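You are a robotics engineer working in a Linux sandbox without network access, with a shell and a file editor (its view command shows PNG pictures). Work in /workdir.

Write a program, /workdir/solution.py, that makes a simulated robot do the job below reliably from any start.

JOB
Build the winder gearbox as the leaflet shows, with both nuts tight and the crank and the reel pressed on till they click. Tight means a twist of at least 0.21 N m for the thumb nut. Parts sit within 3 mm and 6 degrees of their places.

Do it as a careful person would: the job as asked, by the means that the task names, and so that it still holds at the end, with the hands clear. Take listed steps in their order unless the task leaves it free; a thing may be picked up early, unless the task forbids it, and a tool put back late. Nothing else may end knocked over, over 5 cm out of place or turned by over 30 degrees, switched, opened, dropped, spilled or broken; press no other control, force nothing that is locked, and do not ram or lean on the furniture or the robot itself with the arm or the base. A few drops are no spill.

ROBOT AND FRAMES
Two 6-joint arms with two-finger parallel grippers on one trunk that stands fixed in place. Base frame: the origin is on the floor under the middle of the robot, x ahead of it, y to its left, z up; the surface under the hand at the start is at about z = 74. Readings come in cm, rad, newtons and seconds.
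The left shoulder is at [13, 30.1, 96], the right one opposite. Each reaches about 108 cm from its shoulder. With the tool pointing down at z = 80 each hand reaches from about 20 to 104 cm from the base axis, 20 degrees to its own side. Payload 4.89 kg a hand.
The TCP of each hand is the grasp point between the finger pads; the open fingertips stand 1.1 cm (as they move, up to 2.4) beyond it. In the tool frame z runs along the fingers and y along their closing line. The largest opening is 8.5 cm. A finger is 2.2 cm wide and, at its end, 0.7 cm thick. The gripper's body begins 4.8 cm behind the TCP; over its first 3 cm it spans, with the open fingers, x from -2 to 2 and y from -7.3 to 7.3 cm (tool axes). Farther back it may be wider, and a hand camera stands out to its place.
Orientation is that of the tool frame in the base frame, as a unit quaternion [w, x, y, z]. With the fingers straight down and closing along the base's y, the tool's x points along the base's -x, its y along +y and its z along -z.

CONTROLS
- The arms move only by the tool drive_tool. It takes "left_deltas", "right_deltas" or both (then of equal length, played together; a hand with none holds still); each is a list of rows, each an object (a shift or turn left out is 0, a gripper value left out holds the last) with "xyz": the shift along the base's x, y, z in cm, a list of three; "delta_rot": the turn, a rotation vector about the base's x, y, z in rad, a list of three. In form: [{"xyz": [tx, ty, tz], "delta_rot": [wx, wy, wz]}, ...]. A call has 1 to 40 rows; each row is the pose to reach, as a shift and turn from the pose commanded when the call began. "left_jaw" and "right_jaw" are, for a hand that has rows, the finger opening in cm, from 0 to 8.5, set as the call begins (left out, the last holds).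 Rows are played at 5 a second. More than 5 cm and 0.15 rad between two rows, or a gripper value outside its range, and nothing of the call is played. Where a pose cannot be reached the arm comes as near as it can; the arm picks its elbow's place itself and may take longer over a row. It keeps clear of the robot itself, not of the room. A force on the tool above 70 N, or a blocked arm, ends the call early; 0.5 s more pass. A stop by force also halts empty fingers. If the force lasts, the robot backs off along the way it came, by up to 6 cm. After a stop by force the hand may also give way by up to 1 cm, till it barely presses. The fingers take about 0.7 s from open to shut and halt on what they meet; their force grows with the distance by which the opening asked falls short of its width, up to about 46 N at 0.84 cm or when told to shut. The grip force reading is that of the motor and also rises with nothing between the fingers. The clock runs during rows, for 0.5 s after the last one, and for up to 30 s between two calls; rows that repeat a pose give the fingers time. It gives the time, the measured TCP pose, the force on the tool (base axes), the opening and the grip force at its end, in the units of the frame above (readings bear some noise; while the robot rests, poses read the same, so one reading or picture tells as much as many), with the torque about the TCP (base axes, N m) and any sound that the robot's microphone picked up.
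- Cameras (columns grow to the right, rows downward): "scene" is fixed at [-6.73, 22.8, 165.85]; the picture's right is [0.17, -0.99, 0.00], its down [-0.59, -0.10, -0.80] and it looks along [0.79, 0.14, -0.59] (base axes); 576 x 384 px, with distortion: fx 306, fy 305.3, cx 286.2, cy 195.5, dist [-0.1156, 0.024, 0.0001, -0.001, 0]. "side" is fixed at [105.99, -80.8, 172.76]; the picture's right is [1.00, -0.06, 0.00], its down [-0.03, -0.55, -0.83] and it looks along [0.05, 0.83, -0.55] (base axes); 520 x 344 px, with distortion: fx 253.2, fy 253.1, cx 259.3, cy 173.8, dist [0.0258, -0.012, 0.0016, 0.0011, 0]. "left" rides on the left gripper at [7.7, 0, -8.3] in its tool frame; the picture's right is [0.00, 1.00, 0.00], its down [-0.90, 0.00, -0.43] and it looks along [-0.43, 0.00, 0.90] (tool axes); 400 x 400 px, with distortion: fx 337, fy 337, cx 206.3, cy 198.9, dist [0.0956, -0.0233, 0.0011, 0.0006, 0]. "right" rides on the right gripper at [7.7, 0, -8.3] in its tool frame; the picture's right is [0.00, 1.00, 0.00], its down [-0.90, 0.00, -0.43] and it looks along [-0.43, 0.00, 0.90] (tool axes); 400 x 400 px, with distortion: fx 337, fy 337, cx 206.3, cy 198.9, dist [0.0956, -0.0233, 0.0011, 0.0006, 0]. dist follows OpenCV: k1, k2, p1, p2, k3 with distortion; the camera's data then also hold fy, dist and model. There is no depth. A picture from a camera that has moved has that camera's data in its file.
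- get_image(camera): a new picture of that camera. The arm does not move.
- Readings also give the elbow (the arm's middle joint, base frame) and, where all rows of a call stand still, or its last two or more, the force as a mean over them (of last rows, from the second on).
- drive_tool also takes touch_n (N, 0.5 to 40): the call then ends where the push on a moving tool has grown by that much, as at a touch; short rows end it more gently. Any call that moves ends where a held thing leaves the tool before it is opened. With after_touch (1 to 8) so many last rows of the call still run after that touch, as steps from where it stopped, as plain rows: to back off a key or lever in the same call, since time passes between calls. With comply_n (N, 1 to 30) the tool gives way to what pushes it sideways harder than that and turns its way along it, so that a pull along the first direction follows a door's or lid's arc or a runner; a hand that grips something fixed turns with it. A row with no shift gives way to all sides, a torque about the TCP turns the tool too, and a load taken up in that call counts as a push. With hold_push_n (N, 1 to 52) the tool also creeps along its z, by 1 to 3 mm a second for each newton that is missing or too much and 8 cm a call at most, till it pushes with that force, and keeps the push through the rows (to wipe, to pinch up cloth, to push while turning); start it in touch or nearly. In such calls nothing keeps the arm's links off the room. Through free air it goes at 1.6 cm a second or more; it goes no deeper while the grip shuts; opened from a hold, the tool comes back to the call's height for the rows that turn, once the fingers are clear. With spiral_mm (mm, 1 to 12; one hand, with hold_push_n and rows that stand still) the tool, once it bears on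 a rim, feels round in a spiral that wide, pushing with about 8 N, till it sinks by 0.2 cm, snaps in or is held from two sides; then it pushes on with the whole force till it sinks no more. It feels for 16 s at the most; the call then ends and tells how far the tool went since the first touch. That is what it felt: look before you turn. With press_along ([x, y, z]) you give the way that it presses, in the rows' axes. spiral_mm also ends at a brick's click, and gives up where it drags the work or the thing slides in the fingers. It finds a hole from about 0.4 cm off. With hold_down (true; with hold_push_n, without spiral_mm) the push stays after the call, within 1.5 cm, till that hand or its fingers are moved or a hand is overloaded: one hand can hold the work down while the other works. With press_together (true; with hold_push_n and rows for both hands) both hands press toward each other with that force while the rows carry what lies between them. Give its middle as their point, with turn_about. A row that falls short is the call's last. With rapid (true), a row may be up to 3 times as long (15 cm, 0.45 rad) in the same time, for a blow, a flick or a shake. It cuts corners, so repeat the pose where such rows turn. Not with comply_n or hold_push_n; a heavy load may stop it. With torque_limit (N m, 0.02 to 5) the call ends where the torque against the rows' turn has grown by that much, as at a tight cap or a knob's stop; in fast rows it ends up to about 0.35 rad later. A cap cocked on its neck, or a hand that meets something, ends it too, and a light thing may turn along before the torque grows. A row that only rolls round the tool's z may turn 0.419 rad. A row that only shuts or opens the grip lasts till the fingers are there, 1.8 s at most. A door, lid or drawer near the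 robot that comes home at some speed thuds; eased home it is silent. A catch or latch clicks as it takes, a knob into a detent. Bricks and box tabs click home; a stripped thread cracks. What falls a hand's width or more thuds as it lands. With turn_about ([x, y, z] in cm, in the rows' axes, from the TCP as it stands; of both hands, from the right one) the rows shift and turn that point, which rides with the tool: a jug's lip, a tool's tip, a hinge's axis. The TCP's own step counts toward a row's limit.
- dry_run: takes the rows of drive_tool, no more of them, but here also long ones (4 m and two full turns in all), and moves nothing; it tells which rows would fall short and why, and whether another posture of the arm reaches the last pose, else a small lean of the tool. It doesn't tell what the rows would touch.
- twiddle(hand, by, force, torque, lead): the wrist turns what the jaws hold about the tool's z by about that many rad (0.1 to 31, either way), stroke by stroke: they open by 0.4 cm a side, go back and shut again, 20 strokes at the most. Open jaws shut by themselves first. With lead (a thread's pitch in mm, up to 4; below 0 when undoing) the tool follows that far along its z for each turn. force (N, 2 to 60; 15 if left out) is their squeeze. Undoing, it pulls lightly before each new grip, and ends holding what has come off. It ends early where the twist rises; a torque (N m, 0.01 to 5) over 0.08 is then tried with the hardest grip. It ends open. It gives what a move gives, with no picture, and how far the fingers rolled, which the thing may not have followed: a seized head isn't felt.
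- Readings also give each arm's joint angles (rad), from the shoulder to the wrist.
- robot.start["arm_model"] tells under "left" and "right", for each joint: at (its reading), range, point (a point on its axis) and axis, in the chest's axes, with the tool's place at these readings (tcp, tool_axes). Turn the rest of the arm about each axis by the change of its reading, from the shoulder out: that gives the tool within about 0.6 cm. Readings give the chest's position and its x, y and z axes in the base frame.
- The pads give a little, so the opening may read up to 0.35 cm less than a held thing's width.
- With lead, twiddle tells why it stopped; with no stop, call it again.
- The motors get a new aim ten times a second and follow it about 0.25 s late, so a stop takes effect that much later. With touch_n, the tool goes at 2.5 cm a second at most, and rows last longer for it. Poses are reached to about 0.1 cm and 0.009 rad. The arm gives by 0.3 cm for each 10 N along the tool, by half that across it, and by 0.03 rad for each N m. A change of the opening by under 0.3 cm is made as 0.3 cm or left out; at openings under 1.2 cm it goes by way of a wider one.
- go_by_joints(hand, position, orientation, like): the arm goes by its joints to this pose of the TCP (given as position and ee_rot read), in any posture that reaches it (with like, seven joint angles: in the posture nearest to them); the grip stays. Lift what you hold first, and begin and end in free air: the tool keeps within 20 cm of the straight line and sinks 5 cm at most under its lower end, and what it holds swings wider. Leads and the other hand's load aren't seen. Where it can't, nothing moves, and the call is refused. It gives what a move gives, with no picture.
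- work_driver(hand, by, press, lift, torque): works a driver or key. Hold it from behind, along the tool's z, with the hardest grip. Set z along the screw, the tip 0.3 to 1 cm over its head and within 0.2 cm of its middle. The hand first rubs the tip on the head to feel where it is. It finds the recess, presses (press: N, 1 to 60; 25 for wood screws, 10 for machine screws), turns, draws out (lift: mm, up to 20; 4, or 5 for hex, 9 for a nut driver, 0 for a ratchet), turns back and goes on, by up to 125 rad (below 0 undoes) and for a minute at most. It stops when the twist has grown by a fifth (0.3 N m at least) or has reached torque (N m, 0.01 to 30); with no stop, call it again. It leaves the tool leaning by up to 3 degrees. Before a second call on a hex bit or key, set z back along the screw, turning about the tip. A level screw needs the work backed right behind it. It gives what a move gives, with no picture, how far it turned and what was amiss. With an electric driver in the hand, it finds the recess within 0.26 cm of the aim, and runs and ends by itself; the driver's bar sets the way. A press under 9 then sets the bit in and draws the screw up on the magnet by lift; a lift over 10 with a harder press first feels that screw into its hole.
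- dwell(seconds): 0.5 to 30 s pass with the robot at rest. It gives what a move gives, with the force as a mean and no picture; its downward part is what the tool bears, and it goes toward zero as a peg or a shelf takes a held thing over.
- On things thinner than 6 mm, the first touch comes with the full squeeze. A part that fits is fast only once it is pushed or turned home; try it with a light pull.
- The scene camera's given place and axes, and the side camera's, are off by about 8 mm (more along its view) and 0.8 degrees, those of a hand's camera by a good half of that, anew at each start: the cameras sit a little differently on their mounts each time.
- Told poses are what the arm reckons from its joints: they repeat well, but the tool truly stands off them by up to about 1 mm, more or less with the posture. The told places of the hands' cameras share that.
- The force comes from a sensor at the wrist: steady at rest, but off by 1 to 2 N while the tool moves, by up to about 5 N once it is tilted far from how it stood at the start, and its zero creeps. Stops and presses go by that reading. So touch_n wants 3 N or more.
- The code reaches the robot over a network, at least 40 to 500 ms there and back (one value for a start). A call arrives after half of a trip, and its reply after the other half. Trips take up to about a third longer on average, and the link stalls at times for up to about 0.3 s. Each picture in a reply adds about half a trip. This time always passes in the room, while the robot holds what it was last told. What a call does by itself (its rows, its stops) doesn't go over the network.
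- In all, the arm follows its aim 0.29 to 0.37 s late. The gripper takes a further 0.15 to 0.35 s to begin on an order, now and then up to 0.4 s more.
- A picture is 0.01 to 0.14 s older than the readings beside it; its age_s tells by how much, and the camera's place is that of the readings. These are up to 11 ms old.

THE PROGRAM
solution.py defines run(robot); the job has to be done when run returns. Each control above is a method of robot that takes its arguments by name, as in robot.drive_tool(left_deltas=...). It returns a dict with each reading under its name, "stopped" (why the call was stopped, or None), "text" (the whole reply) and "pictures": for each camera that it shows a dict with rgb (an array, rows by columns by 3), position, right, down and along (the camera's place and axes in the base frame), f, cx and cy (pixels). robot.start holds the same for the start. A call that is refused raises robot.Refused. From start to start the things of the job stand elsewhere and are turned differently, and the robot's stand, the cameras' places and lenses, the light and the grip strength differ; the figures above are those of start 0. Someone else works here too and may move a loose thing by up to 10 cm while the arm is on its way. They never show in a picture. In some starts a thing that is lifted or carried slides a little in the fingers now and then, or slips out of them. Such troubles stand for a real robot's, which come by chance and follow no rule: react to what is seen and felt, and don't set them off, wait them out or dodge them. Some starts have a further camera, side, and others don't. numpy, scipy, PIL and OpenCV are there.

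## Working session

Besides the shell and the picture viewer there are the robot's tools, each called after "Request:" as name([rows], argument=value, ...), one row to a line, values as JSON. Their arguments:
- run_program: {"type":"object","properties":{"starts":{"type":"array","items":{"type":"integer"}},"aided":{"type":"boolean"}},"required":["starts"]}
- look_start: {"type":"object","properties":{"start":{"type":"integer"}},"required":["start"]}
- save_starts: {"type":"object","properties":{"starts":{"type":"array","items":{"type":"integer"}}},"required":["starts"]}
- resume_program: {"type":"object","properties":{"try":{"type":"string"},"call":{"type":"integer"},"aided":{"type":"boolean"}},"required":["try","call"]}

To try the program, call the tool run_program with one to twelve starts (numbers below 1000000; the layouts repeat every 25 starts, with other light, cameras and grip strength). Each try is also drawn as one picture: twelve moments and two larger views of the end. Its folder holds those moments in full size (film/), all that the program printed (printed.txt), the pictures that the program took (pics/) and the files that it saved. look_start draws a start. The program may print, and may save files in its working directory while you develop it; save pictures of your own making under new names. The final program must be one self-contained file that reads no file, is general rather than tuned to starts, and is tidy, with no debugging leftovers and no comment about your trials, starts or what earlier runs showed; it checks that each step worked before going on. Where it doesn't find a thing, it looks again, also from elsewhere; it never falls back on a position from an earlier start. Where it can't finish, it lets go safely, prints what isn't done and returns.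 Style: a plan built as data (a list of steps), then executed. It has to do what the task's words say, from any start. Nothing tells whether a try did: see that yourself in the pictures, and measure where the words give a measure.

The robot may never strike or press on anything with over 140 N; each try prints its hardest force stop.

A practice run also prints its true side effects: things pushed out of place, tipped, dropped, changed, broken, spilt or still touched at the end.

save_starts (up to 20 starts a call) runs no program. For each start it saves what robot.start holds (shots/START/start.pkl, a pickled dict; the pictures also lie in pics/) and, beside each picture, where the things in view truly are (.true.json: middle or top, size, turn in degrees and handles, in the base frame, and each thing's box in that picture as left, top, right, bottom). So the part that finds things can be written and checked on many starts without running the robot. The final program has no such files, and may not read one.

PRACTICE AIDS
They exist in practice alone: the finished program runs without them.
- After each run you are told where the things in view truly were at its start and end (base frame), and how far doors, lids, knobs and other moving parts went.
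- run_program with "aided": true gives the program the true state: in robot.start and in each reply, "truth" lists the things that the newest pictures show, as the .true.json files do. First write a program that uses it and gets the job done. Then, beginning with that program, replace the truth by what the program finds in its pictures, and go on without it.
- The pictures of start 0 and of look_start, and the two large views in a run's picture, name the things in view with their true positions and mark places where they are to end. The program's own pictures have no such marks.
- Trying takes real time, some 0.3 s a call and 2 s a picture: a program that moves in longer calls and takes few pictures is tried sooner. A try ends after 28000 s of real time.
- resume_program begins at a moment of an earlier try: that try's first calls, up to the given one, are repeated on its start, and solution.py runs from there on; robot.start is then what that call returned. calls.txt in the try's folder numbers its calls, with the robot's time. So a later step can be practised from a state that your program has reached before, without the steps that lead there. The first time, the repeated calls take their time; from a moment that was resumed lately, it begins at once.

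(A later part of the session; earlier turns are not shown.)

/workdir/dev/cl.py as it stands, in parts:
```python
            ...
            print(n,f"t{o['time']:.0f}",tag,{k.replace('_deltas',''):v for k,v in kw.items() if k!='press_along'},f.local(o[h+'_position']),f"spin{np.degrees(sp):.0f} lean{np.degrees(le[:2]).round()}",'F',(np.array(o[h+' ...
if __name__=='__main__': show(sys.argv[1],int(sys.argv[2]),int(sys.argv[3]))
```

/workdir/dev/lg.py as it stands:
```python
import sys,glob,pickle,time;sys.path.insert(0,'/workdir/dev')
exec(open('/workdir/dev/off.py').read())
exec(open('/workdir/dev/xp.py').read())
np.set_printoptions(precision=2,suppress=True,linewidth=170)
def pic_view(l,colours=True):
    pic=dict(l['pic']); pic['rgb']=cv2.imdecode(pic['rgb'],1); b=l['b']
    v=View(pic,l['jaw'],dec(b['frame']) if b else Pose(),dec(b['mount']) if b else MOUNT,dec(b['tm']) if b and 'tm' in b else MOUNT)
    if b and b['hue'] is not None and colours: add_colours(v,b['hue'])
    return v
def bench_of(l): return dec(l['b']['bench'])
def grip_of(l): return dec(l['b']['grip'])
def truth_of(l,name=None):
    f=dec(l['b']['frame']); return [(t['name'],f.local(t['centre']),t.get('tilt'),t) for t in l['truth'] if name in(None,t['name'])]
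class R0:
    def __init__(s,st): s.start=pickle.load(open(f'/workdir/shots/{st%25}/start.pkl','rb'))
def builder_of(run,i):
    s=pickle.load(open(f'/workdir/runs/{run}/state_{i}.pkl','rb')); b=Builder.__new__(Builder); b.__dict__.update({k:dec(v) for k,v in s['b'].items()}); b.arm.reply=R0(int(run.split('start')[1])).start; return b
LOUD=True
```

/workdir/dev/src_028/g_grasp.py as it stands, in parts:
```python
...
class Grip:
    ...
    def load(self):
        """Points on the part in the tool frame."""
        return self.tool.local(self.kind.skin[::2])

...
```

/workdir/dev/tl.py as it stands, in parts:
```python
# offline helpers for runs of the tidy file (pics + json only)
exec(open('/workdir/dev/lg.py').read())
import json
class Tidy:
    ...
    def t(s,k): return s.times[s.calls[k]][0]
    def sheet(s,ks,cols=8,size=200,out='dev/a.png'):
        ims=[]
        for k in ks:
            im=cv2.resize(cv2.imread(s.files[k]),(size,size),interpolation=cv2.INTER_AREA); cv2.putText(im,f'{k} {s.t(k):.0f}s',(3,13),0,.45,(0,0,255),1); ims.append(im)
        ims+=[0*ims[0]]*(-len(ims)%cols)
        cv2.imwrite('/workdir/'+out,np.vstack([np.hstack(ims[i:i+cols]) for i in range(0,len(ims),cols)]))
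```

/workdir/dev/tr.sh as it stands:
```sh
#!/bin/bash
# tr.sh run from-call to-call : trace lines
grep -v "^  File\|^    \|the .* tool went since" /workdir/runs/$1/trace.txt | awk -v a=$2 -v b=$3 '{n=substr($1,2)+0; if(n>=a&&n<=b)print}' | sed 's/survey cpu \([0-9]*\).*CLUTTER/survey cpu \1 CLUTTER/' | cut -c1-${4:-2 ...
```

Request:
run_program(starts=[150,151,152,153,155,158,160,162,164,168,171,174], aided=true)

```text
start 150: the program ran to its end; ended at 1870 s after 744 calls; force stops 0; side effects: none; picture: runs/029_start150/film.png
truly, at the start (base frame, cm): crank gear middle [81.2, 56.6, 77.5], turned 162.0 degrees; short spacer middle [57.5, 10.5, 75.5], turned -35.0 degrees; long spacer middle [64.8, 16.8, 76.0], turned 104.0 degrees; double gear middle [87.9, 47.6, 76.0], turned -70.0 degrees; double gear middle [100.2, 58.7, 75.7], turned -79.0 degrees; reel gear middle [73.3, 51.1, 76.5], turned -157.0 degrees; short spacer middle [55.2, 8.6, 75.5], turned -20.0 degrees; metal pillar middle [60.7, 15.7, 76.5], turned -59.0 degrees; metal pillar middle [54.2, 4.9, 75.5], turned 18.0 degrees; acrylic cover middle [81.0, 27.9, 76.5], turned -135.0 degrees; thumb nut middle [52.9, 32.2, 75.2], turned 38.0 degrees; thumb nut middle [54.5, 20.6, 75.7], turned 120.0 degrees; crank middle [45.3, 22.0, 75.9], turned 105.0 degrees; take-up reel middle [89.2, 25.8, 75.8], turned 49.0 degrees; address label middle [52.5, -3.7, 81.5], turned -135.0 degrees; label feeder middle [55.9, -7.1, 77.7], turned -135.0 degrees
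truly, at the end (base frame, cm): steel axle middle [71.2, 35.1, 78.3], turned -105.0 degrees; steel axle middle [73.8, 37.8, 78.3], turned -105.0 degrees; crank gear middle [76.6, 40.4, 79.5], turned -171.0 degrees; double gear middle [73.8, 37.8, 78.0], turned -42.0 degrees; double gear middle [71.2, 35.1, 79.0], turned -96.0 degrees; reel gear middle [68.5, 32.4, 80.5], turned -129.0 degrees; acrylic cover middle [72.5, 36.4, 80.4], turned -135.0 degrees; thumb nut middle [80.4, 44.3, 81.4], turned 87.0 degrees; thumb nut middle [64.6, 28.5, 81.4], turned 160.0 degrees; crank middle [75.6, 39.5, 82.6], turned -136.0 degrees; take-up reel middle [68.5, 32.4, 82.2], turned 95.0 degrees; gearbox base middle [72.5, 36.4, 78.6], turned -135.0 degrees; gearbox kit board middle [75.3, 33.6, 75.1], turned -135.0 degrees; address label middle [52.5, -3.7, 81.5], turned -135.0 degrees; gearbox leaflet middle [106.3, 15.1, 87.3], turned -131.0 degrees; label feeder middle [55.9, -7.1, 77.7], turned -135.0 degrees
all done 1870

start 151: the program ran to its end; ended at 727 s after 387 calls; force stops 0; side effects: gb reel gear on the floor; picture: runs/029_start151/film.png
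truly, at the start (base frame, cm): crank gear middle [90.3, 62.1, 76.9], turned -117.0 degrees; short spacer middle [48.9, 5.1, 75.5], turned -121.0 degrees; long spacer middle [64.1, 36.2, 75.0], turned 78.0 degrees; double gear middle [75.9, 48.8, 75.7], turned -26.0 degrees; double gear middle [94.2, 42.6, 76.0], turned 3.0 degrees; reel gear middle [84.9, 55.5, 76.5], turned 117.0 degrees; short spacer middle [52.6, 17.7, 75.5], turned -75.0 degrees; metal pillar middle [43.1, 11.0, 76.5], turned 122.0 degrees; metal pillar middle [56.2, 16.5, 76.5], turned -125.0 degrees; acrylic cover middle [81.0, 20.9, 76.5], turned -135.0 degrees; thumb nut middle [57.3, 25.7, 75.7], turned 29.0 degrees; thumb nut middle [54.6, -0.4, 75.7], turned 141.0 degrees; crank middle [44.2, 17.4, 75.4], turned -147.0 degrees; take-up reel middle [61.7, 1.8, 76.1], turned 138.0 degrees; address label middle [52.5, -10.8, 81.5], turned -135.0 degrees; label feeder middle [55.9, -14.2, 77.7], turned -135.0 degrees
truly, at the end (base frame, cm): crank gear middle [76.5, 33.4, 79.5], turned -85.0 degrees; double gear middle [73.9, 30.7, 78.0], turned 1.0 degrees; double gear middle [71.1, 27.9, 79.0], turned 40.0 degrees; reel gear middle [71.9, 85.9, 1.6], turned 107.0 degrees; metal pillar middle [43.1, 11.0, 76.5], turned 122.0 degrees; metal pillar middle [56.2, 16.5, 76.5], turned -125.0 degrees; acrylic cover middle [81.0, 20.9, 76.5], turned -135.0 degrees; thumb nut middle [57.4, 25.7, 75.7], turned 29.0 degrees; thumb nut middle [54.6, -0.4, 75.7], turned 141.0 degrees; crank middle [44.1, 17.4, 75.4], turned -148.0 degrees; take-up reel middle [61.7, 1.8, 76.1], turned 138.0 degrees; address label middle [52.5, -10.8, 81.5], turned -135.0 degrees; label feeder middle [55.9,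 -14.2, 77.7], turned -135.0 degrees; gearbox base middle [72.5, 29.3, 78.6], turned -135.0 degrees; gearbox kit board middle [75.3, 26.5, 75.1], turned -135.0 degrees
FAILED at 14 d
    raise Failure(f"no {kind.name} is to be seen")
<run_path>.Failure: no reel gear is to be seen

start 152: the program ran to its end; ended at 1659 s after 709 calls; force stops 0; side effects: gb nut0 is still touched; picture: runs/029_start152/film.png
truly, at the start (base frame, cm): steel axle middle [89.2, -44.0, 77.5], turned -180.0 degrees; crank gear middle [93.4, -18.3, 76.9], turned -54.0 degrees; short spacer middle [55.7, -21.4, 75.5], turned 14.0 degrees; long spacer middle [73.0, -19.7, 75.0], turned 173.0 degrees; double gear middle [84.6, -21.4, 76.0], turned 8.0 degrees; double gear middle [102.6, -20.8, 76.0], turned -86.0 degrees; reel gear middle [104.9, -27.8, 76.5], turned -12.0 degrees; short spacer middle [42.9, -19.1, 74.5], turned 31.0 degrees; metal pillar middle [38.8, -25.4, 76.5], turned 35.0 degrees; metal pillar middle [45.6, -38.9, 76.5], turned 60.0 degrees; acrylic cover middle [72.0, -42.5, 76.5], turned -180.0 degrees; thumb nut middle [37.3, -29.9, 75.3], turned 52.0 degrees; thumb nut middle [53.4, -38.8, 75.7], turned -53.0 degrees; crank middle [48.0, -26.8, 75.9], turned 68.0 degrees; take-up reel middle [52.8, -52.8, 75.1], turned 147.0 degrees; address label middle [29.5, -44.8, 81.5], turned -180.0 degrees
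truly, at the end (base frame, cm): steel axle middle [73.9, -30.4, 78.3], turned -165.0 degrees; steel axle middle [77.7, -30.4, 78.3], turned -165.0 degrees; crank gear middle [77.7, -30.4, 79.5], turned -58.0 degrees; short spacer middle [70.1, -30.5, 77.5], turned 6.0 degrees; long spacer middle [66.3, -30.4, 78.0], turned 55.0 degrees; double gear middle [73.9, -30.4, 78.0], turned 153.0 degrees; double gear middle [70.1, -30.4, 79.0], turned -89.0 degrees; reel gear middle [66.3, -30.5, 80.5], turned -6.0 degrees; short spacer middle [73.9, -30.4, 79.5], turned -52.0 degrees; metal pillar middle [60.8, -30.4, 78.5], turned 25.0 degrees; metal pillar middle [83.2, -30.4, 78.5], turned 82.0 degrees; acrylic cover middle [72.0, -30.4, 80.4], turned 180.0 degrees; thumb nut middle [82.4, -30.2, 83.5], turned -73.0 degrees; thumb nut middle [83.2, -30.4, 82.0], turned 15.0 degrees; crank middle [48.1, -26.8, 75.9], turned 68.0 degrees; take-up reel middle [52.8, -52.8, 75.1], turned 147.0 degrees
FAILED at 19    raise Failure("too many attempts have failed")
<run_path>.Failure: too many attempts have failed

start 153: the program ran to its end; ended at 1677 s after 696 calls; force stops 0; side effects: none; picture: runs/029_start153/film.png
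truly, at the start (base frame, cm): crank gear middle [83.7, 40.7, 77.5], turned -77.0 degrees; long spacer middle [55.4, 28.8, 74.7], turned 43.0 degrees; double gear middle [90.5, 38.5, 76.0], turned 40.0 degrees; double gear middle [98.0, 53.6, 75.7], turned -42.0 degrees; reel gear middle [85.3, 58.7, 76.2], turned -2.0 degrees; short spacer middle [67.3, 34.4, 75.5], turned 17.0 degrees; metal pillar middle [53.3, 6.6, 76.5], turned 8.0 degrees; metal pillar middle [44.2, 6.1, 74.9], turned 132.0 degrees; acrylic cover middle [81.0, 20.9, 76.5], turned -135.0 degrees; thumb nut middle [59.3, 31.4, 75.2], turned -179.0 degrees; thumb nut middle [72.1, 38.5, 75.7], turned 10.0 degrees; crank middle [53.1, -2.3, 75.0], turned 10.0 degrees; take-up reel middle [70.9, 3.3, 76.1], turned 90.0 degrees; address label middle [52.5, -10.8, 81.5], turned -135.0 degrees; label feeder middle [55.9, -14.2, 77.7], turned -135.0 degrees; gearbox leaflet middle [93.5, 2.9, 87.3], turned -133.0 degrees
truly, at the end (base frame, cm): steel axle middle [71.2, 28.0, 78.3], turned -90.0 degrees; steel axle middle [73.9, 30.7, 78.3], turned -90.0 degrees; crank gear middle [76.6, 33.4, 79.5], turned -37.0 degrees; long spacer middle [68.5, 25.3, 78.0], turned 22.0 degrees; double gear middle [73.9, 30.7, 78.0], turned 3.0 degrees; double gear middle [71.2, 28.0, 79.0], turned -5.0 degrees; reel gear middle [68.5, 25.3, 80.5], turned 28.0 degrees; metal pillar middle [80.5, 37.3, 78.5], turned 79.0 degrees; acrylic cover middle [72.5, 29.3, 80.4], turned -135.0 degrees; thumb nut middle [80.4, 37.3, 81.4], turned -142.0 degrees; thumb nut middle [64.5, 21.5, 81.4], turned 90.0 degrees; crank middle [75.6, 32.4, 82.6], turned -135.0 degrees; take-up reel middle [68.5, 25.3, 82.2], turned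 179.0 degrees; gearbox base middle [72.5, 29.4, 78.6], turned -135.0 degrees; gearbox kit board middle [75.3, 26.5, 75.1], turned -135.0 degrees; address label middle [52.5, -10.8, 81.5], turned -135.0 degrees
all done 1676

start 155: the program ran to its end; ended at 1061 s after 512 calls; force stops 0; side effects: none; picture: runs/029_start155/film.png
truly, at the start (base frame, cm): steel axle middle [97.0, 34.8, 77.5], turned -135.0 degrees; steel axle middle [94.2, 32.0, 77.5], turned -135.0 degrees; crank gear middle [93.2, 59.9, 76.9], turned 3.0 degrees; short spacer middle [54.6, 3.3, 75.5], turned 97.0 degrees; long spacer middle [46.2, 6.4, 75.0], turned 34.0 degrees; double gear middle [72.7, 45.2, 75.7], turned -173.0 degrees; double gear middle [99.8, 48.1, 76.0], turned 124.0 degrees; reel gear middle [80.1, 52.7, 76.3], turned 38.0 degrees; metal pillar middle [57.3, 30.2, 75.5], turned 81.0 degrees; metal pillar middle [61.1, 10.3, 76.5], turned 56.0 degrees; acrylic cover middle [81.0, 20.9, 76.5], turned -135.0 degrees; thumb nut middle [47.0, 19.5, 75.0], turned -73.0 degrees; thumb nut middle [52.0, 6.2, 75.7], turned -126.0 degrees; crank middle [56.5, 15.0, 75.9], turned -121.0 degrees; take-up reel middle [71.1, 0.6, 75.8], turned -5.0 degrees; address label middle [52.5, -10.8, 81.5], turned -135.0 degrees
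truly, at the end (base frame, cm): steel axle middle [68.5, 25.3, 78.3], turned -83.0 degrees; steel axle middle [71.1, 28.0, 78.3], turned -52.0 degrees; steel axle middle [73.8, 30.7, 78.3], turned -90.0 degrees; crank gear middle [76.5, 33.4, 79.5], turned -2.0 degrees; double gear middle [73.8, 30.7, 78.0], turned -124.0 degrees; double gear middle [71.2, 28.0, 79.0], turned 158.0 degrees; reel gear middle [68.5, 25.3, 80.5], turned 85.0 degrees; short spacer middle [73.8, 30.7, 79.5], turned -94.0 degrees; metal pillar middle [80.4, 37.3, 78.5], turned 118.0 degrees; metal pillar middle [64.6, 21.4, 78.5], turned 103.0 degrees; acrylic cover middle [77.5, 24.3, 75.3], turned -135.0 degrees; thumb nut middle [47.0, 19.5, 75.0], turned -73.0 degrees; thumb nut middle [52.0, 6.2, 75.7], turned -126.0 degrees; crank middle [56.5, 15.1, 75.9], turned -121.0 degrees; take-up reel middle [71.1, 0.6, 75.8], turned -6.0 degrees; gearbox base middle [72.5, 29.3, 78.6], turned -135.0 degrees
FAILED at 17    raise Failure("too many attempts have failed")
<run_path>.Failure: too many attempts have failed

start 158: the program ran to its end; ended at 1855 s after 874 calls; force stops 0; side effects: none; picture: runs/029_start158/film.png
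truly, at the start (base frame, cm): crank gear middle [91.0, 46.3, 77.5], turned 156.0 degrees; short spacer middle [57.3, 0.1, 75.5], turned -128.0 degrees; long spacer middle [67.3, 28.8, 76.0], turned 138.0 degrees; double gear middle [93.3, 36.1, 76.0], turned -135.0 degrees; double gear middle [92.1, 56.7, 75.9], turned -110.0 degrees; reel gear middle [76.2, 38.8, 76.5], turned 57.0 degrees; short spacer middle [54.0, 8.7, 75.5], turned -156.0 degrees; metal pillar middle [47.9, 11.2, 76.5], turned 8.0 degrees; metal pillar middle [57.8, 23.6, 75.5], turned 144.0 degrees; acrylic cover middle [84.5, 17.3, 76.5], turned -135.0 degrees; thumb nut middle [55.8, 17.2, 75.7], turned 146.0 degrees; thumb nut middle [66.7, 12.4, 75.7], turned 139.0 degrees; crank middle [50.4, 5.5, 75.9], turned 170.0 degrees; take-up reel middle [70.6, -7.5, 75.7], turned 131.0 degrees; address label middle [56.1, -14.4, 81.5], turned -135.0 degrees; label feeder middle [59.5, -17.7, 77.7], turned -135.0 degrees
truly, at the end (base frame, cm): steel axle middle [75.0, 24.4, 78.3], turned -90.0 degrees; steel axle middle [77.6, 27.1, 78.3], turned -90.0 degrees; crank gear middle [80.6, 35.6, 78.6], turned 0.0 degrees; long spacer middle [72.3, 21.8, 78.0], turned 29.0 degrees; double gear middle [77.6, 27.1, 78.0], turned -104.0 degrees; double gear middle [75.0, 24.4, 79.0], turned -92.0 degrees; reel gear middle [72.2, 21.8, 80.5], turned 93.0 degrees; metal pillar middle [68.4, 17.9, 78.5], turned 75.0 degrees; metal pillar middle [84.3, 33.7, 78.5], turned -66.0 degrees; acrylic cover middle [76.3, 25.8, 80.4], turned -135.0 degrees; thumb nut middle [68.4, 17.9, 81.4], turned -104.0 degrees; thumb nut middle [84.3, 33.6, 81.4], turned 135.0 degrees; crank middle [79.6, 28.9, 82.2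], turned -135.0 degrees; take-up reel middle [70.8, -7.7, 75.7], turned 130.0 degrees; gearbox base middle [76.3, 25.8, 78.6], turned -135.0 degrees; gearbox kit board middle [79.1, 22.9, 75.1], turned -135.0 degrees
FAILED at 22    raise Failure("too many attempts have failed")
<run_path>.Failure: too many attempts have failed

start 160: the program ran to its end; ended at 1739 s after 755 calls; force stops 0; side effects: gb nut0 is still touched; picture: runs/029_start160/film.png
truly, at the start (base frame, cm): steel axle middle [99.8, 37.6, 77.5], turned -135.0 degrees; steel axle middle [97.0, 34.8, 77.5], turned -135.0 degrees; steel axle middle [94.2, 32.0, 77.5], turned -135.0 degrees; crank gear middle [89.2, 49.3, 77.5], turned 113.0 degrees; short spacer middle [68.3, 32.8, 75.5], turned -45.0 degrees; long spacer middle [46.2, 5.1, 74.7], turned -45.0 degrees; double gear middle [94.3, 58.1, 75.6], turned 93.0 degrees; double gear middle [100.2, 51.8, 75.6], turned 159.0 degrees; reel gear middle [70.4, 43.8, 76.2], turned 83.0 degrees; metal pillar middle [64.5, 10.6, 76.5], turned -67.0 degrees; metal pillar middle [60.6, 27.8, 76.5], turned 34.0 degrees; acrylic cover middle [81.0, 20.9, 76.5], turned -135.0 degrees; thumb nut middle [51.3, 1.5, 75.3], turned -10.0 degrees; thumb nut middle [63.7, 33.7, 75.7], turned 57.0 degrees; crank middle [44.6, 11.5, 75.9], turned -69.0 degrees; take-up reel middle [65.7, -4.2, 75.9], turned 152.0 degrees
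truly, at the end (base frame, cm): steel axle middle [76.5, 33.4, 78.3], turned -91.0 degrees; crank gear middle [76.5, 33.4, 79.5], turned 149.0 degrees; double gear middle [73.8, 30.8, 78.0], turned 178.0 degrees; reel gear middle [68.5, 25.4, 80.5], turned 125.0 degrees; metal pillar middle [64.6, 21.5, 78.5], turned -8.0 degrees; acrylic cover middle [72.5, 29.4, 80.4], turned 45.0 degrees; thumb nut middle [79.6, 37.1, 83.4], turned -151.0 degrees; thumb nut middle [80.4, 37.3, 81.9], turned 83.0 degrees; crank middle [44.6, 11.5, 75.9], turned -70.0 degrees; take-up reel middle [65.8, -4.3, 75.8], turned 152.0 degrees; gearbox base middle [72.5, 29.4, 78.6], turned -135.0 degrees; gearbox kit board middle [75.3, 26.5, 75.1], turned -135.0 degrees; dice pack middle [110.3, 48.1, 74.9], turned -131.0 degrees; address label middle [52.5, -10.8, 81.5], turned -135.0 degrees; gearbox leaflet middle [104.1, 9.1, 87.3], turned -142.0 degrees; label feeder middle [55.9, -14.2, 77.7], turned -135.0 degrees
FAILED at 19    raise Failure("too many attempts have failed")
<run_path>.Failure: too many attempts have failed

start 162: the program ran to its end; ended at 1574 s after 684 calls; force stops 0; side effects: none; picture: runs/029_start162/film.png
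truly, at the start (base frame, cm): steel axle middle [97.2, -44.0, 77.5], turned -180.0 degrees; steel axle middle [93.2, -44.0, 77.5], turned -180.0 degrees; steel axle middle [89.2, -44.0, 77.5], turned -180.0 degrees; crank gear middle [89.6, -23.6, 77.5], turned -84.0 degrees; short spacer middle [52.3, -25.4, 75.5], turned 39.0 degrees; long spacer middle [49.6, -32.4, 76.0], turned 61.0 degrees; double gear middle [90.5, -31.6, 76.0], turned -52.0 degrees; double gear middle [76.2, -22.0, 76.0], turned 1.0 degrees; reel gear middle [99.6, -20.8, 76.5], turned -22.0 degrees; short spacer middle [60.3, -38.2, 75.5], turned 19.0 degrees; metal pillar middle [65.7, -23.4, 76.5], turned 107.0 degrees; metal pillar middle [55.2, -17.6, 74.9], turned 0.0 degrees; acrylic cover middle [72.0, -42.5, 76.5], turned -180.0 degrees; thumb nut middle [44.0, -31.3, 75.7], turned 93.0 degrees; thumb nut middle [43.4, -24.7, 75.7], turned 81.0 degrees; crank middle [60.0, -22.5, 75.9], turned 79.0 degrees
truly, at the end (base frame, cm): steel axle middle [70.2, -30.4, 78.3], turned -165.0 degrees; steel axle middle [73.9, -30.4, 78.3], turned -165.0 degrees; crank gear middle [77.7, -30.4, 79.5], turned -90.0 degrees; double gear middle [70.2, -30.4, 79.0], turned -57.0 degrees; double gear middle [74.0, -30.4, 78.0], turned 21.0 degrees; reel gear middle [66.4, -30.4, 80.5], turned -41.0 degrees; metal pillar middle [83.2, -30.4, 78.5], turned 51.0 degrees; metal pillar middle [60.8, -30.4, 78.5], turned 36.0 degrees; acrylic cover middle [72.1, -30.4, 80.4], turned 180.0 degrees; thumb nut middle [83.2, -30.4, 81.4], turned 82.0 degrees; thumb nut middle [60.8, -30.4, 81.4], turned 66.0 degrees; crank middle [76.3, -30.5, 82.6], turned -178.0 degrees; take-up reel middle [66.4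, -30.4, 82.2], turned -75.0 degrees; gearbox base middle [72.0, -30.4, 78.6], turned 180.0 degrees; gearbox kit board middle [72.0, -34.5, 75.1], turned -180.0 degrees; dice pack middle [112.0, -44.0, 74.9], turned -176.0 degrees
all done 1574

start 164: the program ran to its end; ended at 1746 s after 729 calls; force stops 0; side effects: none; picture: runs/029_start164/film.png
truly, at the start (base frame, cm): steel axle middle [97.0, 34.8, 77.5], turned -135.0 degrees; crank gear middle [78.8, 49.3, 77.5], turned -171.0 degrees; short spacer middle [71.9, 16.5, 75.5], turned 114.0 degrees; long spacer middle [53.7, 2.3, 76.0], turned 167.0 degrees; double gear middle [89.8, 39.6, 76.0], turned -135.0 degrees; double gear middle [96.4, 48.4, 76.0], turned -134.0 degrees; reel gear middle [88.5, 54.7, 76.5], turned 47.0 degrees; short spacer middle [53.7, 16.3, 75.5], turned -71.0 degrees; metal pillar middle [63.6, 36.6, 75.5], turned -179.0 degrees; metal pillar middle [70.0, 45.2, 74.9], turned -135.0 degrees; acrylic cover middle [81.0, 20.9, 76.5], turned -135.0 degrees; thumb nut middle [50.6, 20.9, 75.7], turned -172.0 degrees; thumb nut middle [59.5, 28.6, 75.7], turned -17.0 degrees; crank middle [46.2, 9.5, 75.9], turned 24.0 degrees; take-up reel middle [81.1, 8.1, 75.1], turned -15.0 degrees; address label middle [52.5, -10.8, 81.5], turned -135.0 degrees
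truly, at the end (base frame, cm): steel axle middle [71.1, 28.0, 78.3], turned -90.0 degrees; steel axle middle [73.8, 30.7, 78.3], turned -88.0 degrees; crank gear middle [76.6, 33.4, 79.5], turned -125.0 degrees; double gear middle [73.9, 30.7, 78.0], turned 68.0 degrees; double gear middle [71.2, 28.1, 79.0], turned -74.0 degrees; reel gear middle [68.4, 25.4, 80.5], turned 69.0 degrees; metal pillar middle [80.4, 37.2, 78.5], turned -152.0 degrees; metal pillar middle [64.5, 21.5, 78.5], turned 42.0 degrees; acrylic cover middle [72.5, 29.4, 80.4], turned -135.0 degrees; thumb nut middle [64.5, 21.5, 81.4], turned -23.0 degrees; thumb nut middle [80.4, 37.3, 81.4], turned 73.0 degrees; crank middle [75.6, 32.4, 82.6], turned -134.0 degrees; take-up reel middle [68.4, 25.4, 82.2], turned 55.0 degrees; gearbox base middle [72.5, 29.4, 78.6], turned -135.0 degrees; gearbox kit board middle [75.3, 26.5, 75.1], turned -135.0 degrees; address label middle [52.5, -10.8, 81.5], turned -135.0 degrees
all done 1746

start 168: the program ran to its end; ended at 286 s after 153 calls; force stops 0; side effects: none; picture: runs/029_start168/film.png
truly, at the start (base frame, cm): steel axle middle [102.7, 40.4, 77.5], turned -135.0 degrees; steel axle middle [97.0, 34.8, 77.5], turned -135.0 degrees; steel axle middle [94.2, 32.0, 77.5], turned -135.0 degrees; crank gear middle [89.2, 40.1, 77.5], turned 141.0 degrees; short spacer middle [56.9, 13.9, 75.5], turned -50.0 degrees; long spacer middle [51.3, 6.0, 76.0], turned 116.0 degrees; double gear middle [69.1, 39.0, 76.0], turned 51.0 degrees; double gear middle [97.7, 49.7, 76.0], turned 178.0 degrees; reel gear middle [84.8, 52.8, 76.5], turned -46.0 degrees; short spacer middle [81.2, 26.3, 75.5], turned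 157.0 degrees; metal pillar middle [61.9, 34.4, 75.5], turned -152.0 degrees; metal pillar middle [62.2, 16.8, 76.5], turned -116.0 degrees; acrylic cover middle [81.0, 20.9, 76.5], turned -135.0 degrees; thumb nut middle [49.4, 23.3, 74.8], turned 22.0 degrees; thumb nut middle [42.4, 9.4, 75.4], turned -44.0 degrees; crank middle [47.2, 17.7, 75.8], turned -60.0 degrees
truly, at the end (base frame, cm): steel axle middle [79.4, 25.0, 75.4], turned 137.0 degrees; steel axle middle [73.8, 30.7, 78.3], turned -90.0 degrees; steel axle middle [76.5, 33.4, 78.3], turned -90.0 degrees; crank gear middle [89.2, 40.1, 77.5], turned 141.0 degrees; short spacer middle [56.9, 13.9, 75.5], turned -51.0 degrees; long spacer middle [51.3, 6.0, 76.0], turned 116.0 degrees; double gear middle [69.1, 39.0, 76.0], turned 51.0 degrees; double gear middle [97.7, 49.7, 76.0], turned 178.0 degrees; reel gear middle [84.8, 52.8, 76.5], turned -46.0 degrees; short spacer middle [81.8, 25.7, 75.5], turned 153.0 degrees; metal pillar middle [61.9, 34.4, 75.5], turned -152.0 degrees; metal pillar middle [62.2, 16.8, 76.5], turned -116.0 degrees; acrylic cover middle [81.0, 20.9, 76.5], turned -135.0 degrees; thumb nut middle [49.4, 23.3, 74.8], turned 22.0 degrees; thumb nut middle [42.4, 9.4, 75.4], turned -44.0 degrees; crank middle [47.2, 17.7, 75.7], turned -59.0 degrees
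FAILED at 3    raise Failure("too many attempts have failed")
<run_path>.Failure: too many attempts have failed

start 171: the program ran to its end; ended at 1805 s after 788 calls; force stops 0; side effects: none; picture: runs/029_start171/film.png
truly, at the start (base frame, cm): steel axle middle [96.3, 48.2, 77.5], turned -135.0 degrees; steel axle middle [93.5, 45.4, 77.5], turned -135.0 degrees; steel axle middle [90.7, 42.6, 77.5], turned -135.0 degrees; crank gear middle [97.5, 67.0, 75.2], turned -56.0 degrees; short spacer middle [38.8, 20.9, 74.7], turned -44.0 degrees; long spacer middle [46.3, 33.4, 75.0], turned -119.0 degrees; double gear middle [76.7, 61.4, 76.0], turned -132.0 degrees; double gear middle [89.7, 49.6, 76.0], turned 42.0 degrees; reel gear middle [64.8, 47.6, 76.5], turned 107.0 degrees; short spacer middle [50.6, 17.4, 75.5], turned 89.0 degrees; metal pillar middle [48.8, 8.1, 74.9], turned -46.0 degrees; metal pillar middle [41.8, 16.2, 74.9], turned -45.0 degrees; acrylic cover middle [77.4, 31.5, 76.5], turned -135.0 degrees; thumb nut middle [51.0, 35.6, 75.7], turned 83.0 degrees; thumb nut middle [43.0, 29.6, 75.0], turned -34.0 degrees; crank middle [50.0, 24.7, 75.9], turned 81.0 degrees
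truly, at the end (base frame, cm): steel axle middle [67.6, 38.6, 78.3], turned -104.0 degrees; steel axle middle [70.3, 41.3, 78.3], turned -104.0 degrees; crank gear middle [73.0, 44.0, 79.5], turned -123.0 degrees; long spacer middle [64.9, 35.9, 78.0], turned -36.0 degrees; double gear middle [67.6, 38.6, 79.0], turned -87.0 degrees; double gear middle [70.3, 41.3, 78.0], turned 68.0 degrees; reel gear middle [65.0, 35.9, 80.5], turned 136.0 degrees; metal pillar middle [61.0, 32.1, 78.5], turned 28.0 degrees; metal pillar middle [76.9, 47.8, 78.5], turned -13.0 degrees; acrylic cover middle [69.0, 39.9, 80.4], turned -135.0 degrees; thumb nut middle [76.9, 47.8, 81.4], turned 111.0 degrees; thumb nut middle [61.0, 32.0, 81.4], turned 20.0 degrees; crank middle [72.0, 43.0, 82.6], turned -136.0 degrees; take-up reel middle [65.0, 35.9, 82.2], turned 170.0 degrees; gearbox base middle [68.9, 39.9, 78.6], turned -135.0 degrees; gearbox kit board middle [71.8, 37.1, 75.1], turned -135.0 degrees
all done 1805

start 174: the program ran to its end; ended at 1670 s after 718 calls; force stops 0; side effects: none; picture: runs/029_start174/film.png
truly, at the start (base frame, cm): steel axle middle [93.2, -44.0, 77.5], turned -180.0 degrees; steel axle middle [89.2, -44.0, 77.5], turned -180.0 degrees; crank gear middle [84.5, -23.8, 77.5], turned 4.0 degrees; short spacer middle [83.6, -38.0, 75.5], turned -142.0 degrees; long spacer middle [39.1, -25.4, 76.0], turned 162.0 degrees; double gear middle [91.7, -21.1, 76.0], turned 90.0 degrees; double gear middle [94.6, -33.3, 76.0], turned -90.0 degrees; reel gear middle [101.9, -22.4, 76.5], turned -82.0 degrees; metal pillar middle [35.5, -33.4, 74.9], turned -90.0 degrees; metal pillar middle [39.4, -21.0, 76.5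], turned -179.0 degrees; acrylic cover middle [72.0, -42.5, 76.5], turned -180.0 degrees; thumb nut middle [50.1, -19.6, 75.2], turned -73.0 degrees; thumb nut middle [56.6, -32.1, 75.7], turned 98.0 degrees; crank middle [44.2, -24.0, 75.9], turned -76.0 degrees; take-up reel middle [66.1, -50.2, 75.7], turned 107.0 degrees; address label middle [29.5, -44.8, 81.5], turned -180.0 degrees
truly, at the end (base frame, cm): steel axle middle [70.2, -30.4, 78.3], turned -165.0 degrees; steel axle middle [72.1, -27.1, 77.4], turned -111.0 degrees; crank gear middle [77.8, -30.5, 79.5], turned 50.0 degrees; double gear middle [70.2, -30.4, 79.0], turned 84.0 degrees; double gear middle [74.1, -31.0, 78.0], turned -92.0 degrees; reel gear middle [66.4, -30.5, 80.5], turned -92.0 degrees; metal pillar middle [60.9, -30.4, 78.5], turned -65.0 degrees; metal pillar middle [83.2, -30.5, 78.5], turned 174.0 degrees; acrylic cover middle [72.1, -30.5, 80.4], turned 180.0 degrees; thumb nut middle [60.8, -30.4, 81.4], turned -106.0 degrees; thumb nut middle [83.2, -30.5, 81.4], turned 76.0 degrees; crank middle [76.4, -30.5, 82.6], turned -179.0 degrees; take-up reel middle [66.4, -30.5, 82.2], turned 138.0 degrees; gearbox base middle [72.0, -30.5, 78.6], turned 180.0 degrees; gearbox kit board middle [72.0, -34.5, 75.1], turned -180.0 degrees; gearbox leaflet middle [75.3, -70.8, 87.3], turned -180.0 degrees
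all done 1670
```

```bash
cd /workdir
grep -h "INJECT\|PRINT" runs/029_start174/trace.txt | cut -c1-160; dev/tr.sh 029_start174 30 140 220
```

```text
[36 t91 p14] INJECT drop at [-15.23  11.28   6.01]
[39 t95 p14] PRINT fit the axle at x = -5.7 cm: a move was cut short (injected: the held thing left the tool)
[91 t192 p24] INJECT drop at [-7.44  3.93  6.97]
[94 t196 p24] PRINT fit the axle at x = -1.9 cm: a move was cut short (injected: the held thing left the tool)
[105 t218 p28] PRINT fit the axle at x = -1.9 cm: the axle is no longer where it was
[172 t339 p41] INJECT drop at [-3.74  3.66 11.02]
[175 t344 p41] PRINT fit the axle at x = +5.7 cm: a move was cut short (injected: the held thing left the tool)
[285 t533 p65] INJECT drop at [-1.9  -0.01 10.46]
[288 t537 p65] PRINT fit the double gear at x = -1.9 cm: a move was cut short (injected: the held thing left the tool)
[718 t1670 p168] PRINT all done 1670
[34 t89 p14]   picked w0.76 pitch0 rest0 true1 rough0 tip[0.   0.01 2.7 ]
[36 t91 p14] INJECT drop at [-15.23  11.28   6.01]
[39 t95 p14] PRINT fit the axle at x = -5.7 cm: a move was cut short (injected: the held thing left the tool)
[39 t95 p14]   RECOVER [-7.6   2.31  8.92] F[-0.3 -1.1 -0.5] w0.00 | 
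[44 t102 p15]   look_round axle [-7.59  2.29  6.28] T0 s1.00 -> axle [-21.15  13.5    2.5 ] T0 s1.00 truth-est [0.02 0.15 0.04] T0; axle [-25.15  13.5    2.5 ] T0 s1.00 truth-est [0.02 0.15 0.04] T0; axle [-29.15  13.5  
[48 t110 p17]   inspect axle [-5.88  7.49  0.4 ] T90 s0.87 -> axle [-5.84  7.34  0.4 ] T90 s0.78 truth-est [0.11 0.11 0.04] T90
[54 t122 p18]   picked w0.76 pitch70 rest0 true0 rough0 tip[ 0.01 -0.01  3.6 ]
[66 t148 p20]   inspect axle [19.97  8.96  2.38] T0 s1.00 -> axle [20.07  8.95  2.5 ] T0 s0.71 truth-est [0.   0.09 0.04] T0
[72 t158 p21]   picked w0.80 pitch0 rest0 true1 rough0 tip[ 0.03 -0.03  2.7 ]
[75 t162 p22]   held truth-est [-0.01  0.17  0.01] T0
[77 t166 p22]   down? h-seat 0.96 xy [0.06 0.01] F[-0.2 -0.8 -0.2] w0.80 | stopped in row 7 (right hand): the force on the tool changed by 
[82 t178 p23]   left truth-est [0.07 0.15 0.04] T0
[82 t178 p23] STEP 1 fit the axle at x = -1.9 cm
[89 t189 p24]   picked w0.76 pitch0 rest0 true1 rough0 tip[0.02 0.05 2.67]
[91 t192 p24] INJECT drop at [-7.44  3.93  6.97]
[94 t196 p24] PRINT fit the axle at x = -1.9 cm: a move was cut short (injected: the held thing left the tool)
[94 t196 p24]   RECOVER [-1.89  0.07  8.92] F[ 0.3 -1.7 -1. ] w0.00 | 
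[99 t203 p25]   look_round axle [-1.89  0.03  6.31] T0 s1.00 -> axle [-25.15  13.5    2.5 ] T0 s1.00 truth-est [0.02 0.15 0.04] T0; axle [-29.15  13.5    2.5 ] T0 s1.00 truth-est [0.02 0.15 0.04] T0; axle [-4.4   5.25  0
[103 t211 p27]   inspect axle [-4.4   5.25  0.4 ] T90 s0.85 -> axle [-4.4   5.21  0.4 ] T90 s0.74 truth-est [0.27 0.14 0.04] T90
[105 t218 p28] PRINT fit the axle at x = -1.9 cm: the axle is no longer where it was
[105 t218 p28]   RECOVER [-4.33  5.24  5.19] F[-0.3 -1.4  0.6] w7.08 | 
[110 t226 p29]   look_round axle [-4.4   5.21  0.4 ] T90 s0.74 -> axle [-25.15  13.5    2.5 ] T0 s1.00 truth-est [0.02 0.15 0.04] T0; axle [-29.15  13.5    2.5 ] T0 s1.00 truth-est [0.02 0.15 0.04] T0; axle [-7.18  6.78 
[114 t234 p31]   inspect axle [-7.18  6.78  0.4 ] T90 s0.86 -> axle [-7.05  6.77  0.61] T89 s0.72 truth-est [ 0.22  0.07 -0.18] T90
[120 t245 p32]   picked w0.76 pitch70 rest0 true0 rough0 tip[0.18 0.03 3.59]
[130 t268 p34]   inspect axle [21.93  7.    2.42] T0 s1.00 -> axle [21.87  7.13  2.5 ] T0 s0.72 truth-est [-0.    0.11  0.04] T0
[136 t278 p35]   picked w0.80 pitch0 rest0 true1 rough0 tip[0.04 0.01 2.71]
[139 t282 p36]   held truth-est [-0.03  0.17  0.04] T0
```

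```bash
cd /workdir; dev/tr.sh 029_start174 140 330 260
```

```text
[141 t285 p36]   down? h-seat 0.95 xy [0.07 0.  ] F[-0.  -1.9 -0.2] w0.80 | stopped in row 7 (right hand): the force on the tool changed by 
[146 t298 p37]   left truth-est [0.07 0.14 0.04] T0
[146 t298 p37] STEP 2 fit the axle at x = +1.9 cm
[153 t309 p38]   picked w0.76 pitch0 rest0 true1 rough0 tip[ 0.03 -0.01  2.65]
[156 t314 p39]   held truth-est [-0.02  0.15  0.09] T1
[158 t317 p39]   down? h-seat 0.97 xy [ 0.09 -0.  ] F[ 0.7  0.1 -0.3] w0.76 | stopped in row 7 (right hand): the force on the tool changed by 
[163 t324 p40]   left truth-est [0.07 0.14 0.04] T0
[163 t324 p40] STEP 3 fit the axle at x = +5.7 cm
[170 t336 p41]   picked w0.76 pitch10 rest0 true1 rough0 tip[-0.09  0.03  2.7 ]
[172 t339 p41] INJECT drop at [-3.74  3.66 11.02]
[175 t344 p41] PRINT fit the axle at x = +5.7 cm: a move was cut short (injected: the held thing left the tool)
[175 t344 p41]   RECOVER [ 6.08  0.05 13.66] F[-0.6 -0.5  0.1] w0.00 | 
[180 t350 p42]   look_round axle [ 5.75  0.03 11.05] T0 s1.00 -> axle [-1.74  2.88  4.5 ] T0 s0.75 truth-est [0.   0.17 0.04] T0
[184 t357 p44]   inspect axle [-1.74  2.88  4.5 ] T0 s0.75 -> axle [-1.73  2.88  4.5 ] T0 s0.68 truth-est [0.   0.16 0.04] T0
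[190 t367 p45]   picked w0.80 pitch0 rest0 true1 rough0 tip[0.03 0.03 2.71]
[193 t371 p46]   held truth-est [-0.    0.08  0.05] T0
[195 t375 p46]   down? h-seat 0.92 xy [0.05 0.04] F[ 0.9 -0.7 -1.7] w0.80 | stopped in row 7 (right hand): the force on the tool changed by 
[200 t387 p47]   left truth-est [0.07 0.14 0.04] T0
[200 t387 p47] STEP 4 press down the axle at x = -5.7 cm
[203 t394 p47]   touch -0.0 F[-0.2 -0.9  1.6] w0.00 | stopped in row 11 (right hand): th
[204 t395 p47] STEP 5 press down the axle at x = -1.9 cm
[206 t400 p47]   touch -0.0 F[-0.1 -0.3  1. ] w0.00 | stopped in row 11 (right hand): th
[207 t401 p47] STEP 6 press down the axle at x = +1.9 cm
[209 t406 p47]   touch -0.0 F[-0.5 -0.8  0.1] w0.00 | stopped in row 11 (right hand): th
[210 t407 p47] STEP 7 press down the axle at x = +5.7 cm
[212 t412 p47]   touch -0.03 F[-0.3 -0.3  1.5] w0.00 | stopped in row 11 (right hand): th
[213 t414 p47] STEP 8 fit the crank gear at x = -5.7 cm
[217 t419 p49]   inspect crank gear [-12.62  -6.78   2.52] T0 s0.78 -> crank gear [-12.51  -6.7    2.52] T0 s0.82 truth-est [0.08 0.14 0.01] T0
[223 t429 p50]   picked w1.36 pitch0 rest0 true1 rough0 tip[-0.02 -0.03  2.91]
[226 t432 p51]   held truth-est [0.04 0.11 0.07] T1
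[226 t432 p51]   slide [0.07 0.6 ]
[228 t440 p51]   down? h-seat -0.03 xy [-0.06 -0.03] F[ 0.5 -0.9 -0.2] w1.36 | stopped in row 25 (right hand): the force on the tool changed by
[232 t444 p52]   left truth-est [0.07 0.15 0.01] T0
[232 t444 p52] STEP 9 fit the short spacer at x = +1.9 cm
[237 t450 p54]   inspect short spacer [-11.6   7.5   0.5] T0 s0.92 -> short spacer [-11.59   7.5    0.5 ] T0 s0.92 truth-est [0.06 0.14 0.04] T0
[243 t462 p55]   picked w1.40 pitch0 rest0 true1 rough0 tip[-0.02  0.05  0.13]
[246 t467 p56]   held truth-est [-0.03  0.1   0.02] T1
[248 t474 p56]   down? h-seat -0.02 xy [ 0.06 -0.02] F[-1.3 -0.4  0.5] w1.40 | stopped in row 25 (right hand): the force on the tool changed by
[252 t479 p57]   left truth-est [0.07 0.04 0.04] T0
[252 t479 p57] STEP 10 fit the long spacer at x = +5.7 cm
[257 t486 p59]   inspect long spacer [32.86 -5.08  1.  ] T0 s0.85 -> long spacer [32.88 -5.08  1.  ] T0 s0.86 truth-est [0.09 0.12 0.04] T0
[263 t496 p60]   picked w1.40 pitch0 rest0 true1 rough0 tip[0.05 0.   0.29]
[266 t500 p61]   held truth-est [0.03 0.14 0.02] T0
[266 t500 p61]   slide [0.16 0.69]
[268 t508 p61]   down? h-seat -0.05 xy [0.   0.01] F[ 0.3 -1.  -0.1] w1.40 | stopped in row 25 (right hand): the force on the tool changed by
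[272 t512 p62]   left truth-est [0.07 0.14 0.04] T0
[272 t512 p62] STEP 11 fit the double gear at x = -1.9 cm
[277 t519 p64]   inspect double gear [-22.63   2.81   1.  ] T0 s0.85 -> double gear [-22.62   2.79   1.  ] T0 s0.81 truth-est [0.09 0.15 0.04] T0
[283 t529 p65]   picked w3.16 pitch0 rest0 true1 rough0 tip[-0.04  0.    1.26]
[285 t533 p65] INJECT drop at [-1.9  -0.01 10.46]
[288 t537 p65] PRINT fit the double gear at x = -1.9 cm: a move was cut short (injected: the held thing left the tool)
[288 t537 p65]   RECOVER [-1.91 -0.05 11.25] F[-0.  -1.3 -0.5] w0.00 | 
[293 t543 p66]   look_round double gear [-1.89 -0.01  8.63] T0 s1.00 -> double gear [-19.89  -9.42   1.  ] T0 s0.71 truth-est [0.26 0.17 0.04] T0; double gear [-41.02  21.6    0.  ] T0 s0.55 truth-est [ 21.38 -30.85   1.04] T0
[309 t569 p74]   survey cpu 29 CLUTTER [([40.0, 18.0], [7.9, 4.9, 3.9])]
[313 t604 p76]   inspect double gear [-1.9  0.   3. ] T0 s0.60 -> double gear [-1.68  0.01  3.52] T9 s0.73 truth-est [0.05 0.13 0.12] T7
[319 t615 p77]   picked w5.17 pitch0 rest0 true0 rough0 tip[-0.01 -0.04  0.  ]
[330 t632 p79]   inspect double gear [-20.04   1.01   1.07] T0 s1.00 -> double gear [-20.03   1.01   1.  ] T0 s0.82 truth-est [0.1  0.14 0.04] T0
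```

```bash
cd /workdir; dev/tr.sh 029_start174 330 420 220; cat > dev/t_f.py <<'E'
exec(open('/workdir/dev/lg.py').read())
def sheet(run,ks,cols=6,size=260,out='dev/a.png'):
    L=load(run); ims=[]
    for k in ks:
        im=cv2.resize(cv2.imdecode(L[k]['pic']['rgb'],1)[:,:,::-1].copy(),(size,size),interpolation=cv2.INTER_AREA); cv2.putText(im,f"{k+1} {L[k]['name'].split('/')[-1]}",(3,13),0,.45,(0,0,255),1); ims.append(im)
    ims+=[0*ims[0]]*(-len(ims)%cols)
    cv2.imwrite('/workdir/'+out,np.vstack([np.hstack(ims[i:i+cols]) for i in range(0,len(ims),cols)]))
if __name__=='__main__': sheet(sys.argv[1],[int(x)-1 for x in sys.argv[2].split(',')],int(sys.argv[3]),int(sys.argv[4]))
E
cp dev/t_f.py dev/sh.py; python3 dev/sh.py 029_start174 75,76,77,78,81,82,86,87 4 330
```

```text
[330 t632 p79]   inspect double gear [-20.04   1.01   1.07] T0 s1.00 -> double gear [-20.03   1.01   1.  ] T0 s0.82 truth-est [0.1  0.14 0.04] T0
[336 t642 p80]   picked w3.16 pitch0 rest0 true1 rough0 tip[-0.    0.04  1.17]
[339 t647 p81]   held truth-est [0.05 0.12 0.01] T0
[339 t647 p81]   slide [0.08 0.66]
[341 t653 p81]   down? h-seat 0.77 xy [-0.02 -0.02] F[-0.4 -0.9 -0.3] w3.16 | stopped in row 21 (right hand): the force on the tool changed by
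[343 t658 p81]   push 5 None [-1.91 -0.02  2.76]  | after [-0.8 -0.6  2. ] [-1.92  0.04  6.28]
[343 t658 p81]   down? h-seat 0.76 xy [-0.01 -0.02] F[-0.8 -0.6  2. ] w3.16 | 
[344 t660 p81]   down? h-seat 0.76 xy [-0.   -0.04] F[-0.2 -1.1  0.7] w3.16 | stopped in row 3 (right hand): the force on the tool changed by 
[346 t665 p81]   push 5 None [-1.9  -0.01  2.78]  | after [ 0.3 -1.2  0.9] [-1.93  0.04  6.3 ]
[346 t665 p81]   down? h-seat 0.78 xy [-0.   -0.01] F[ 0.3 -1.2  0.9] w3.16 | 
[347 t666 p81]   down? h-seat 0.78 xy [-0.01 -0.01] F[ 0.1 -1.1 -0.1] w3.16 | stopped in row 3 (right hand): the force on the tool changed by 
[352 t682 p82]   left truth-est [-0.03  0.54  0.04] T0
[352 t682 p82] STEP 12 fit the double gear at x = +1.9 cm
[357 t689 p84]   inspect double gear [-19.78  -9.43   1.  ] T0 s0.83 -> double gear [-19.7   -9.42   1.  ] T0 s0.82 truth-est [0.06 0.17 0.04] T0
[363 t699 p85]   picked w3.16 pitch0 rest0 true1 rough0 tip[ 0.04 -0.05  1.21]
[366 t704 p86]   held truth-est [0.11 0.07 0.06] T1
[366 t704 p86]   slide [0.07 0.68]
[368 t710 p86]   down? h-seat -0.00 xy [ 0.   -0.05] F[-0.4 -1.2 -0.2] w3.16 | stopped in row 20 (right hand): the force on the tool changed by
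[372 t714 p87]   left truth-est [0.07 0.04 0.04] T0
[372 t714 p87] STEP 13 fit the short spacer at x = -1.9 cm
[376 t720 p89]   inspect short spacer [11.48 -7.2   0.5 ] T0 s0.86 -> short spacer [11.5 -7.2  0.5] T0 s0.92 truth-est [0.06 0.14 0.04] T0
[382 t731 p90]   picked w1.40 pitch0 rest0 true1 rough0 tip[0.03 0.02 0.09]
[385 t735 p91]   held truth-est [-0.02  0.14  0.02] T1
[387 t740 p91]   down? h-seat 0.06 xy [-0.02 -0.01] F[-0.2 -1.7  0.4] w1.40 | stopped in row 15 (right hand): the force on the tool changed by
[391 t744 p92]   left truth-est [0.07 0.04 0.04] T8
[391 t744 p92] STEP 14 fit the reel gear at x = +5.7 cm
[396 t751 p94]   inspect reel gear [-29.95  -8.1    1.55] T0 s0.80 -> reel gear [-29.94  -8.13   1.55] T0 s0.81 truth-est [ 0.1   0.17 -0.01] T0
[402 t762 p95]   picked w1.40 pitch20 rest0 true0 rough0 tip[-0.11  0.03  1.61]
[412 t777 p97]   inspect reel gear [-22.04  -5.01   1.53] T0 s1.00 -> reel gear [-21.96  -4.98   1.55] T0 s0.83 truth-est [ 0.03  0.13 -0.01] T0
[418 t788 p98]   picked w1.32 pitch0 rest0 true1 rough0 tip[-0.03  0.06  1.31]
```

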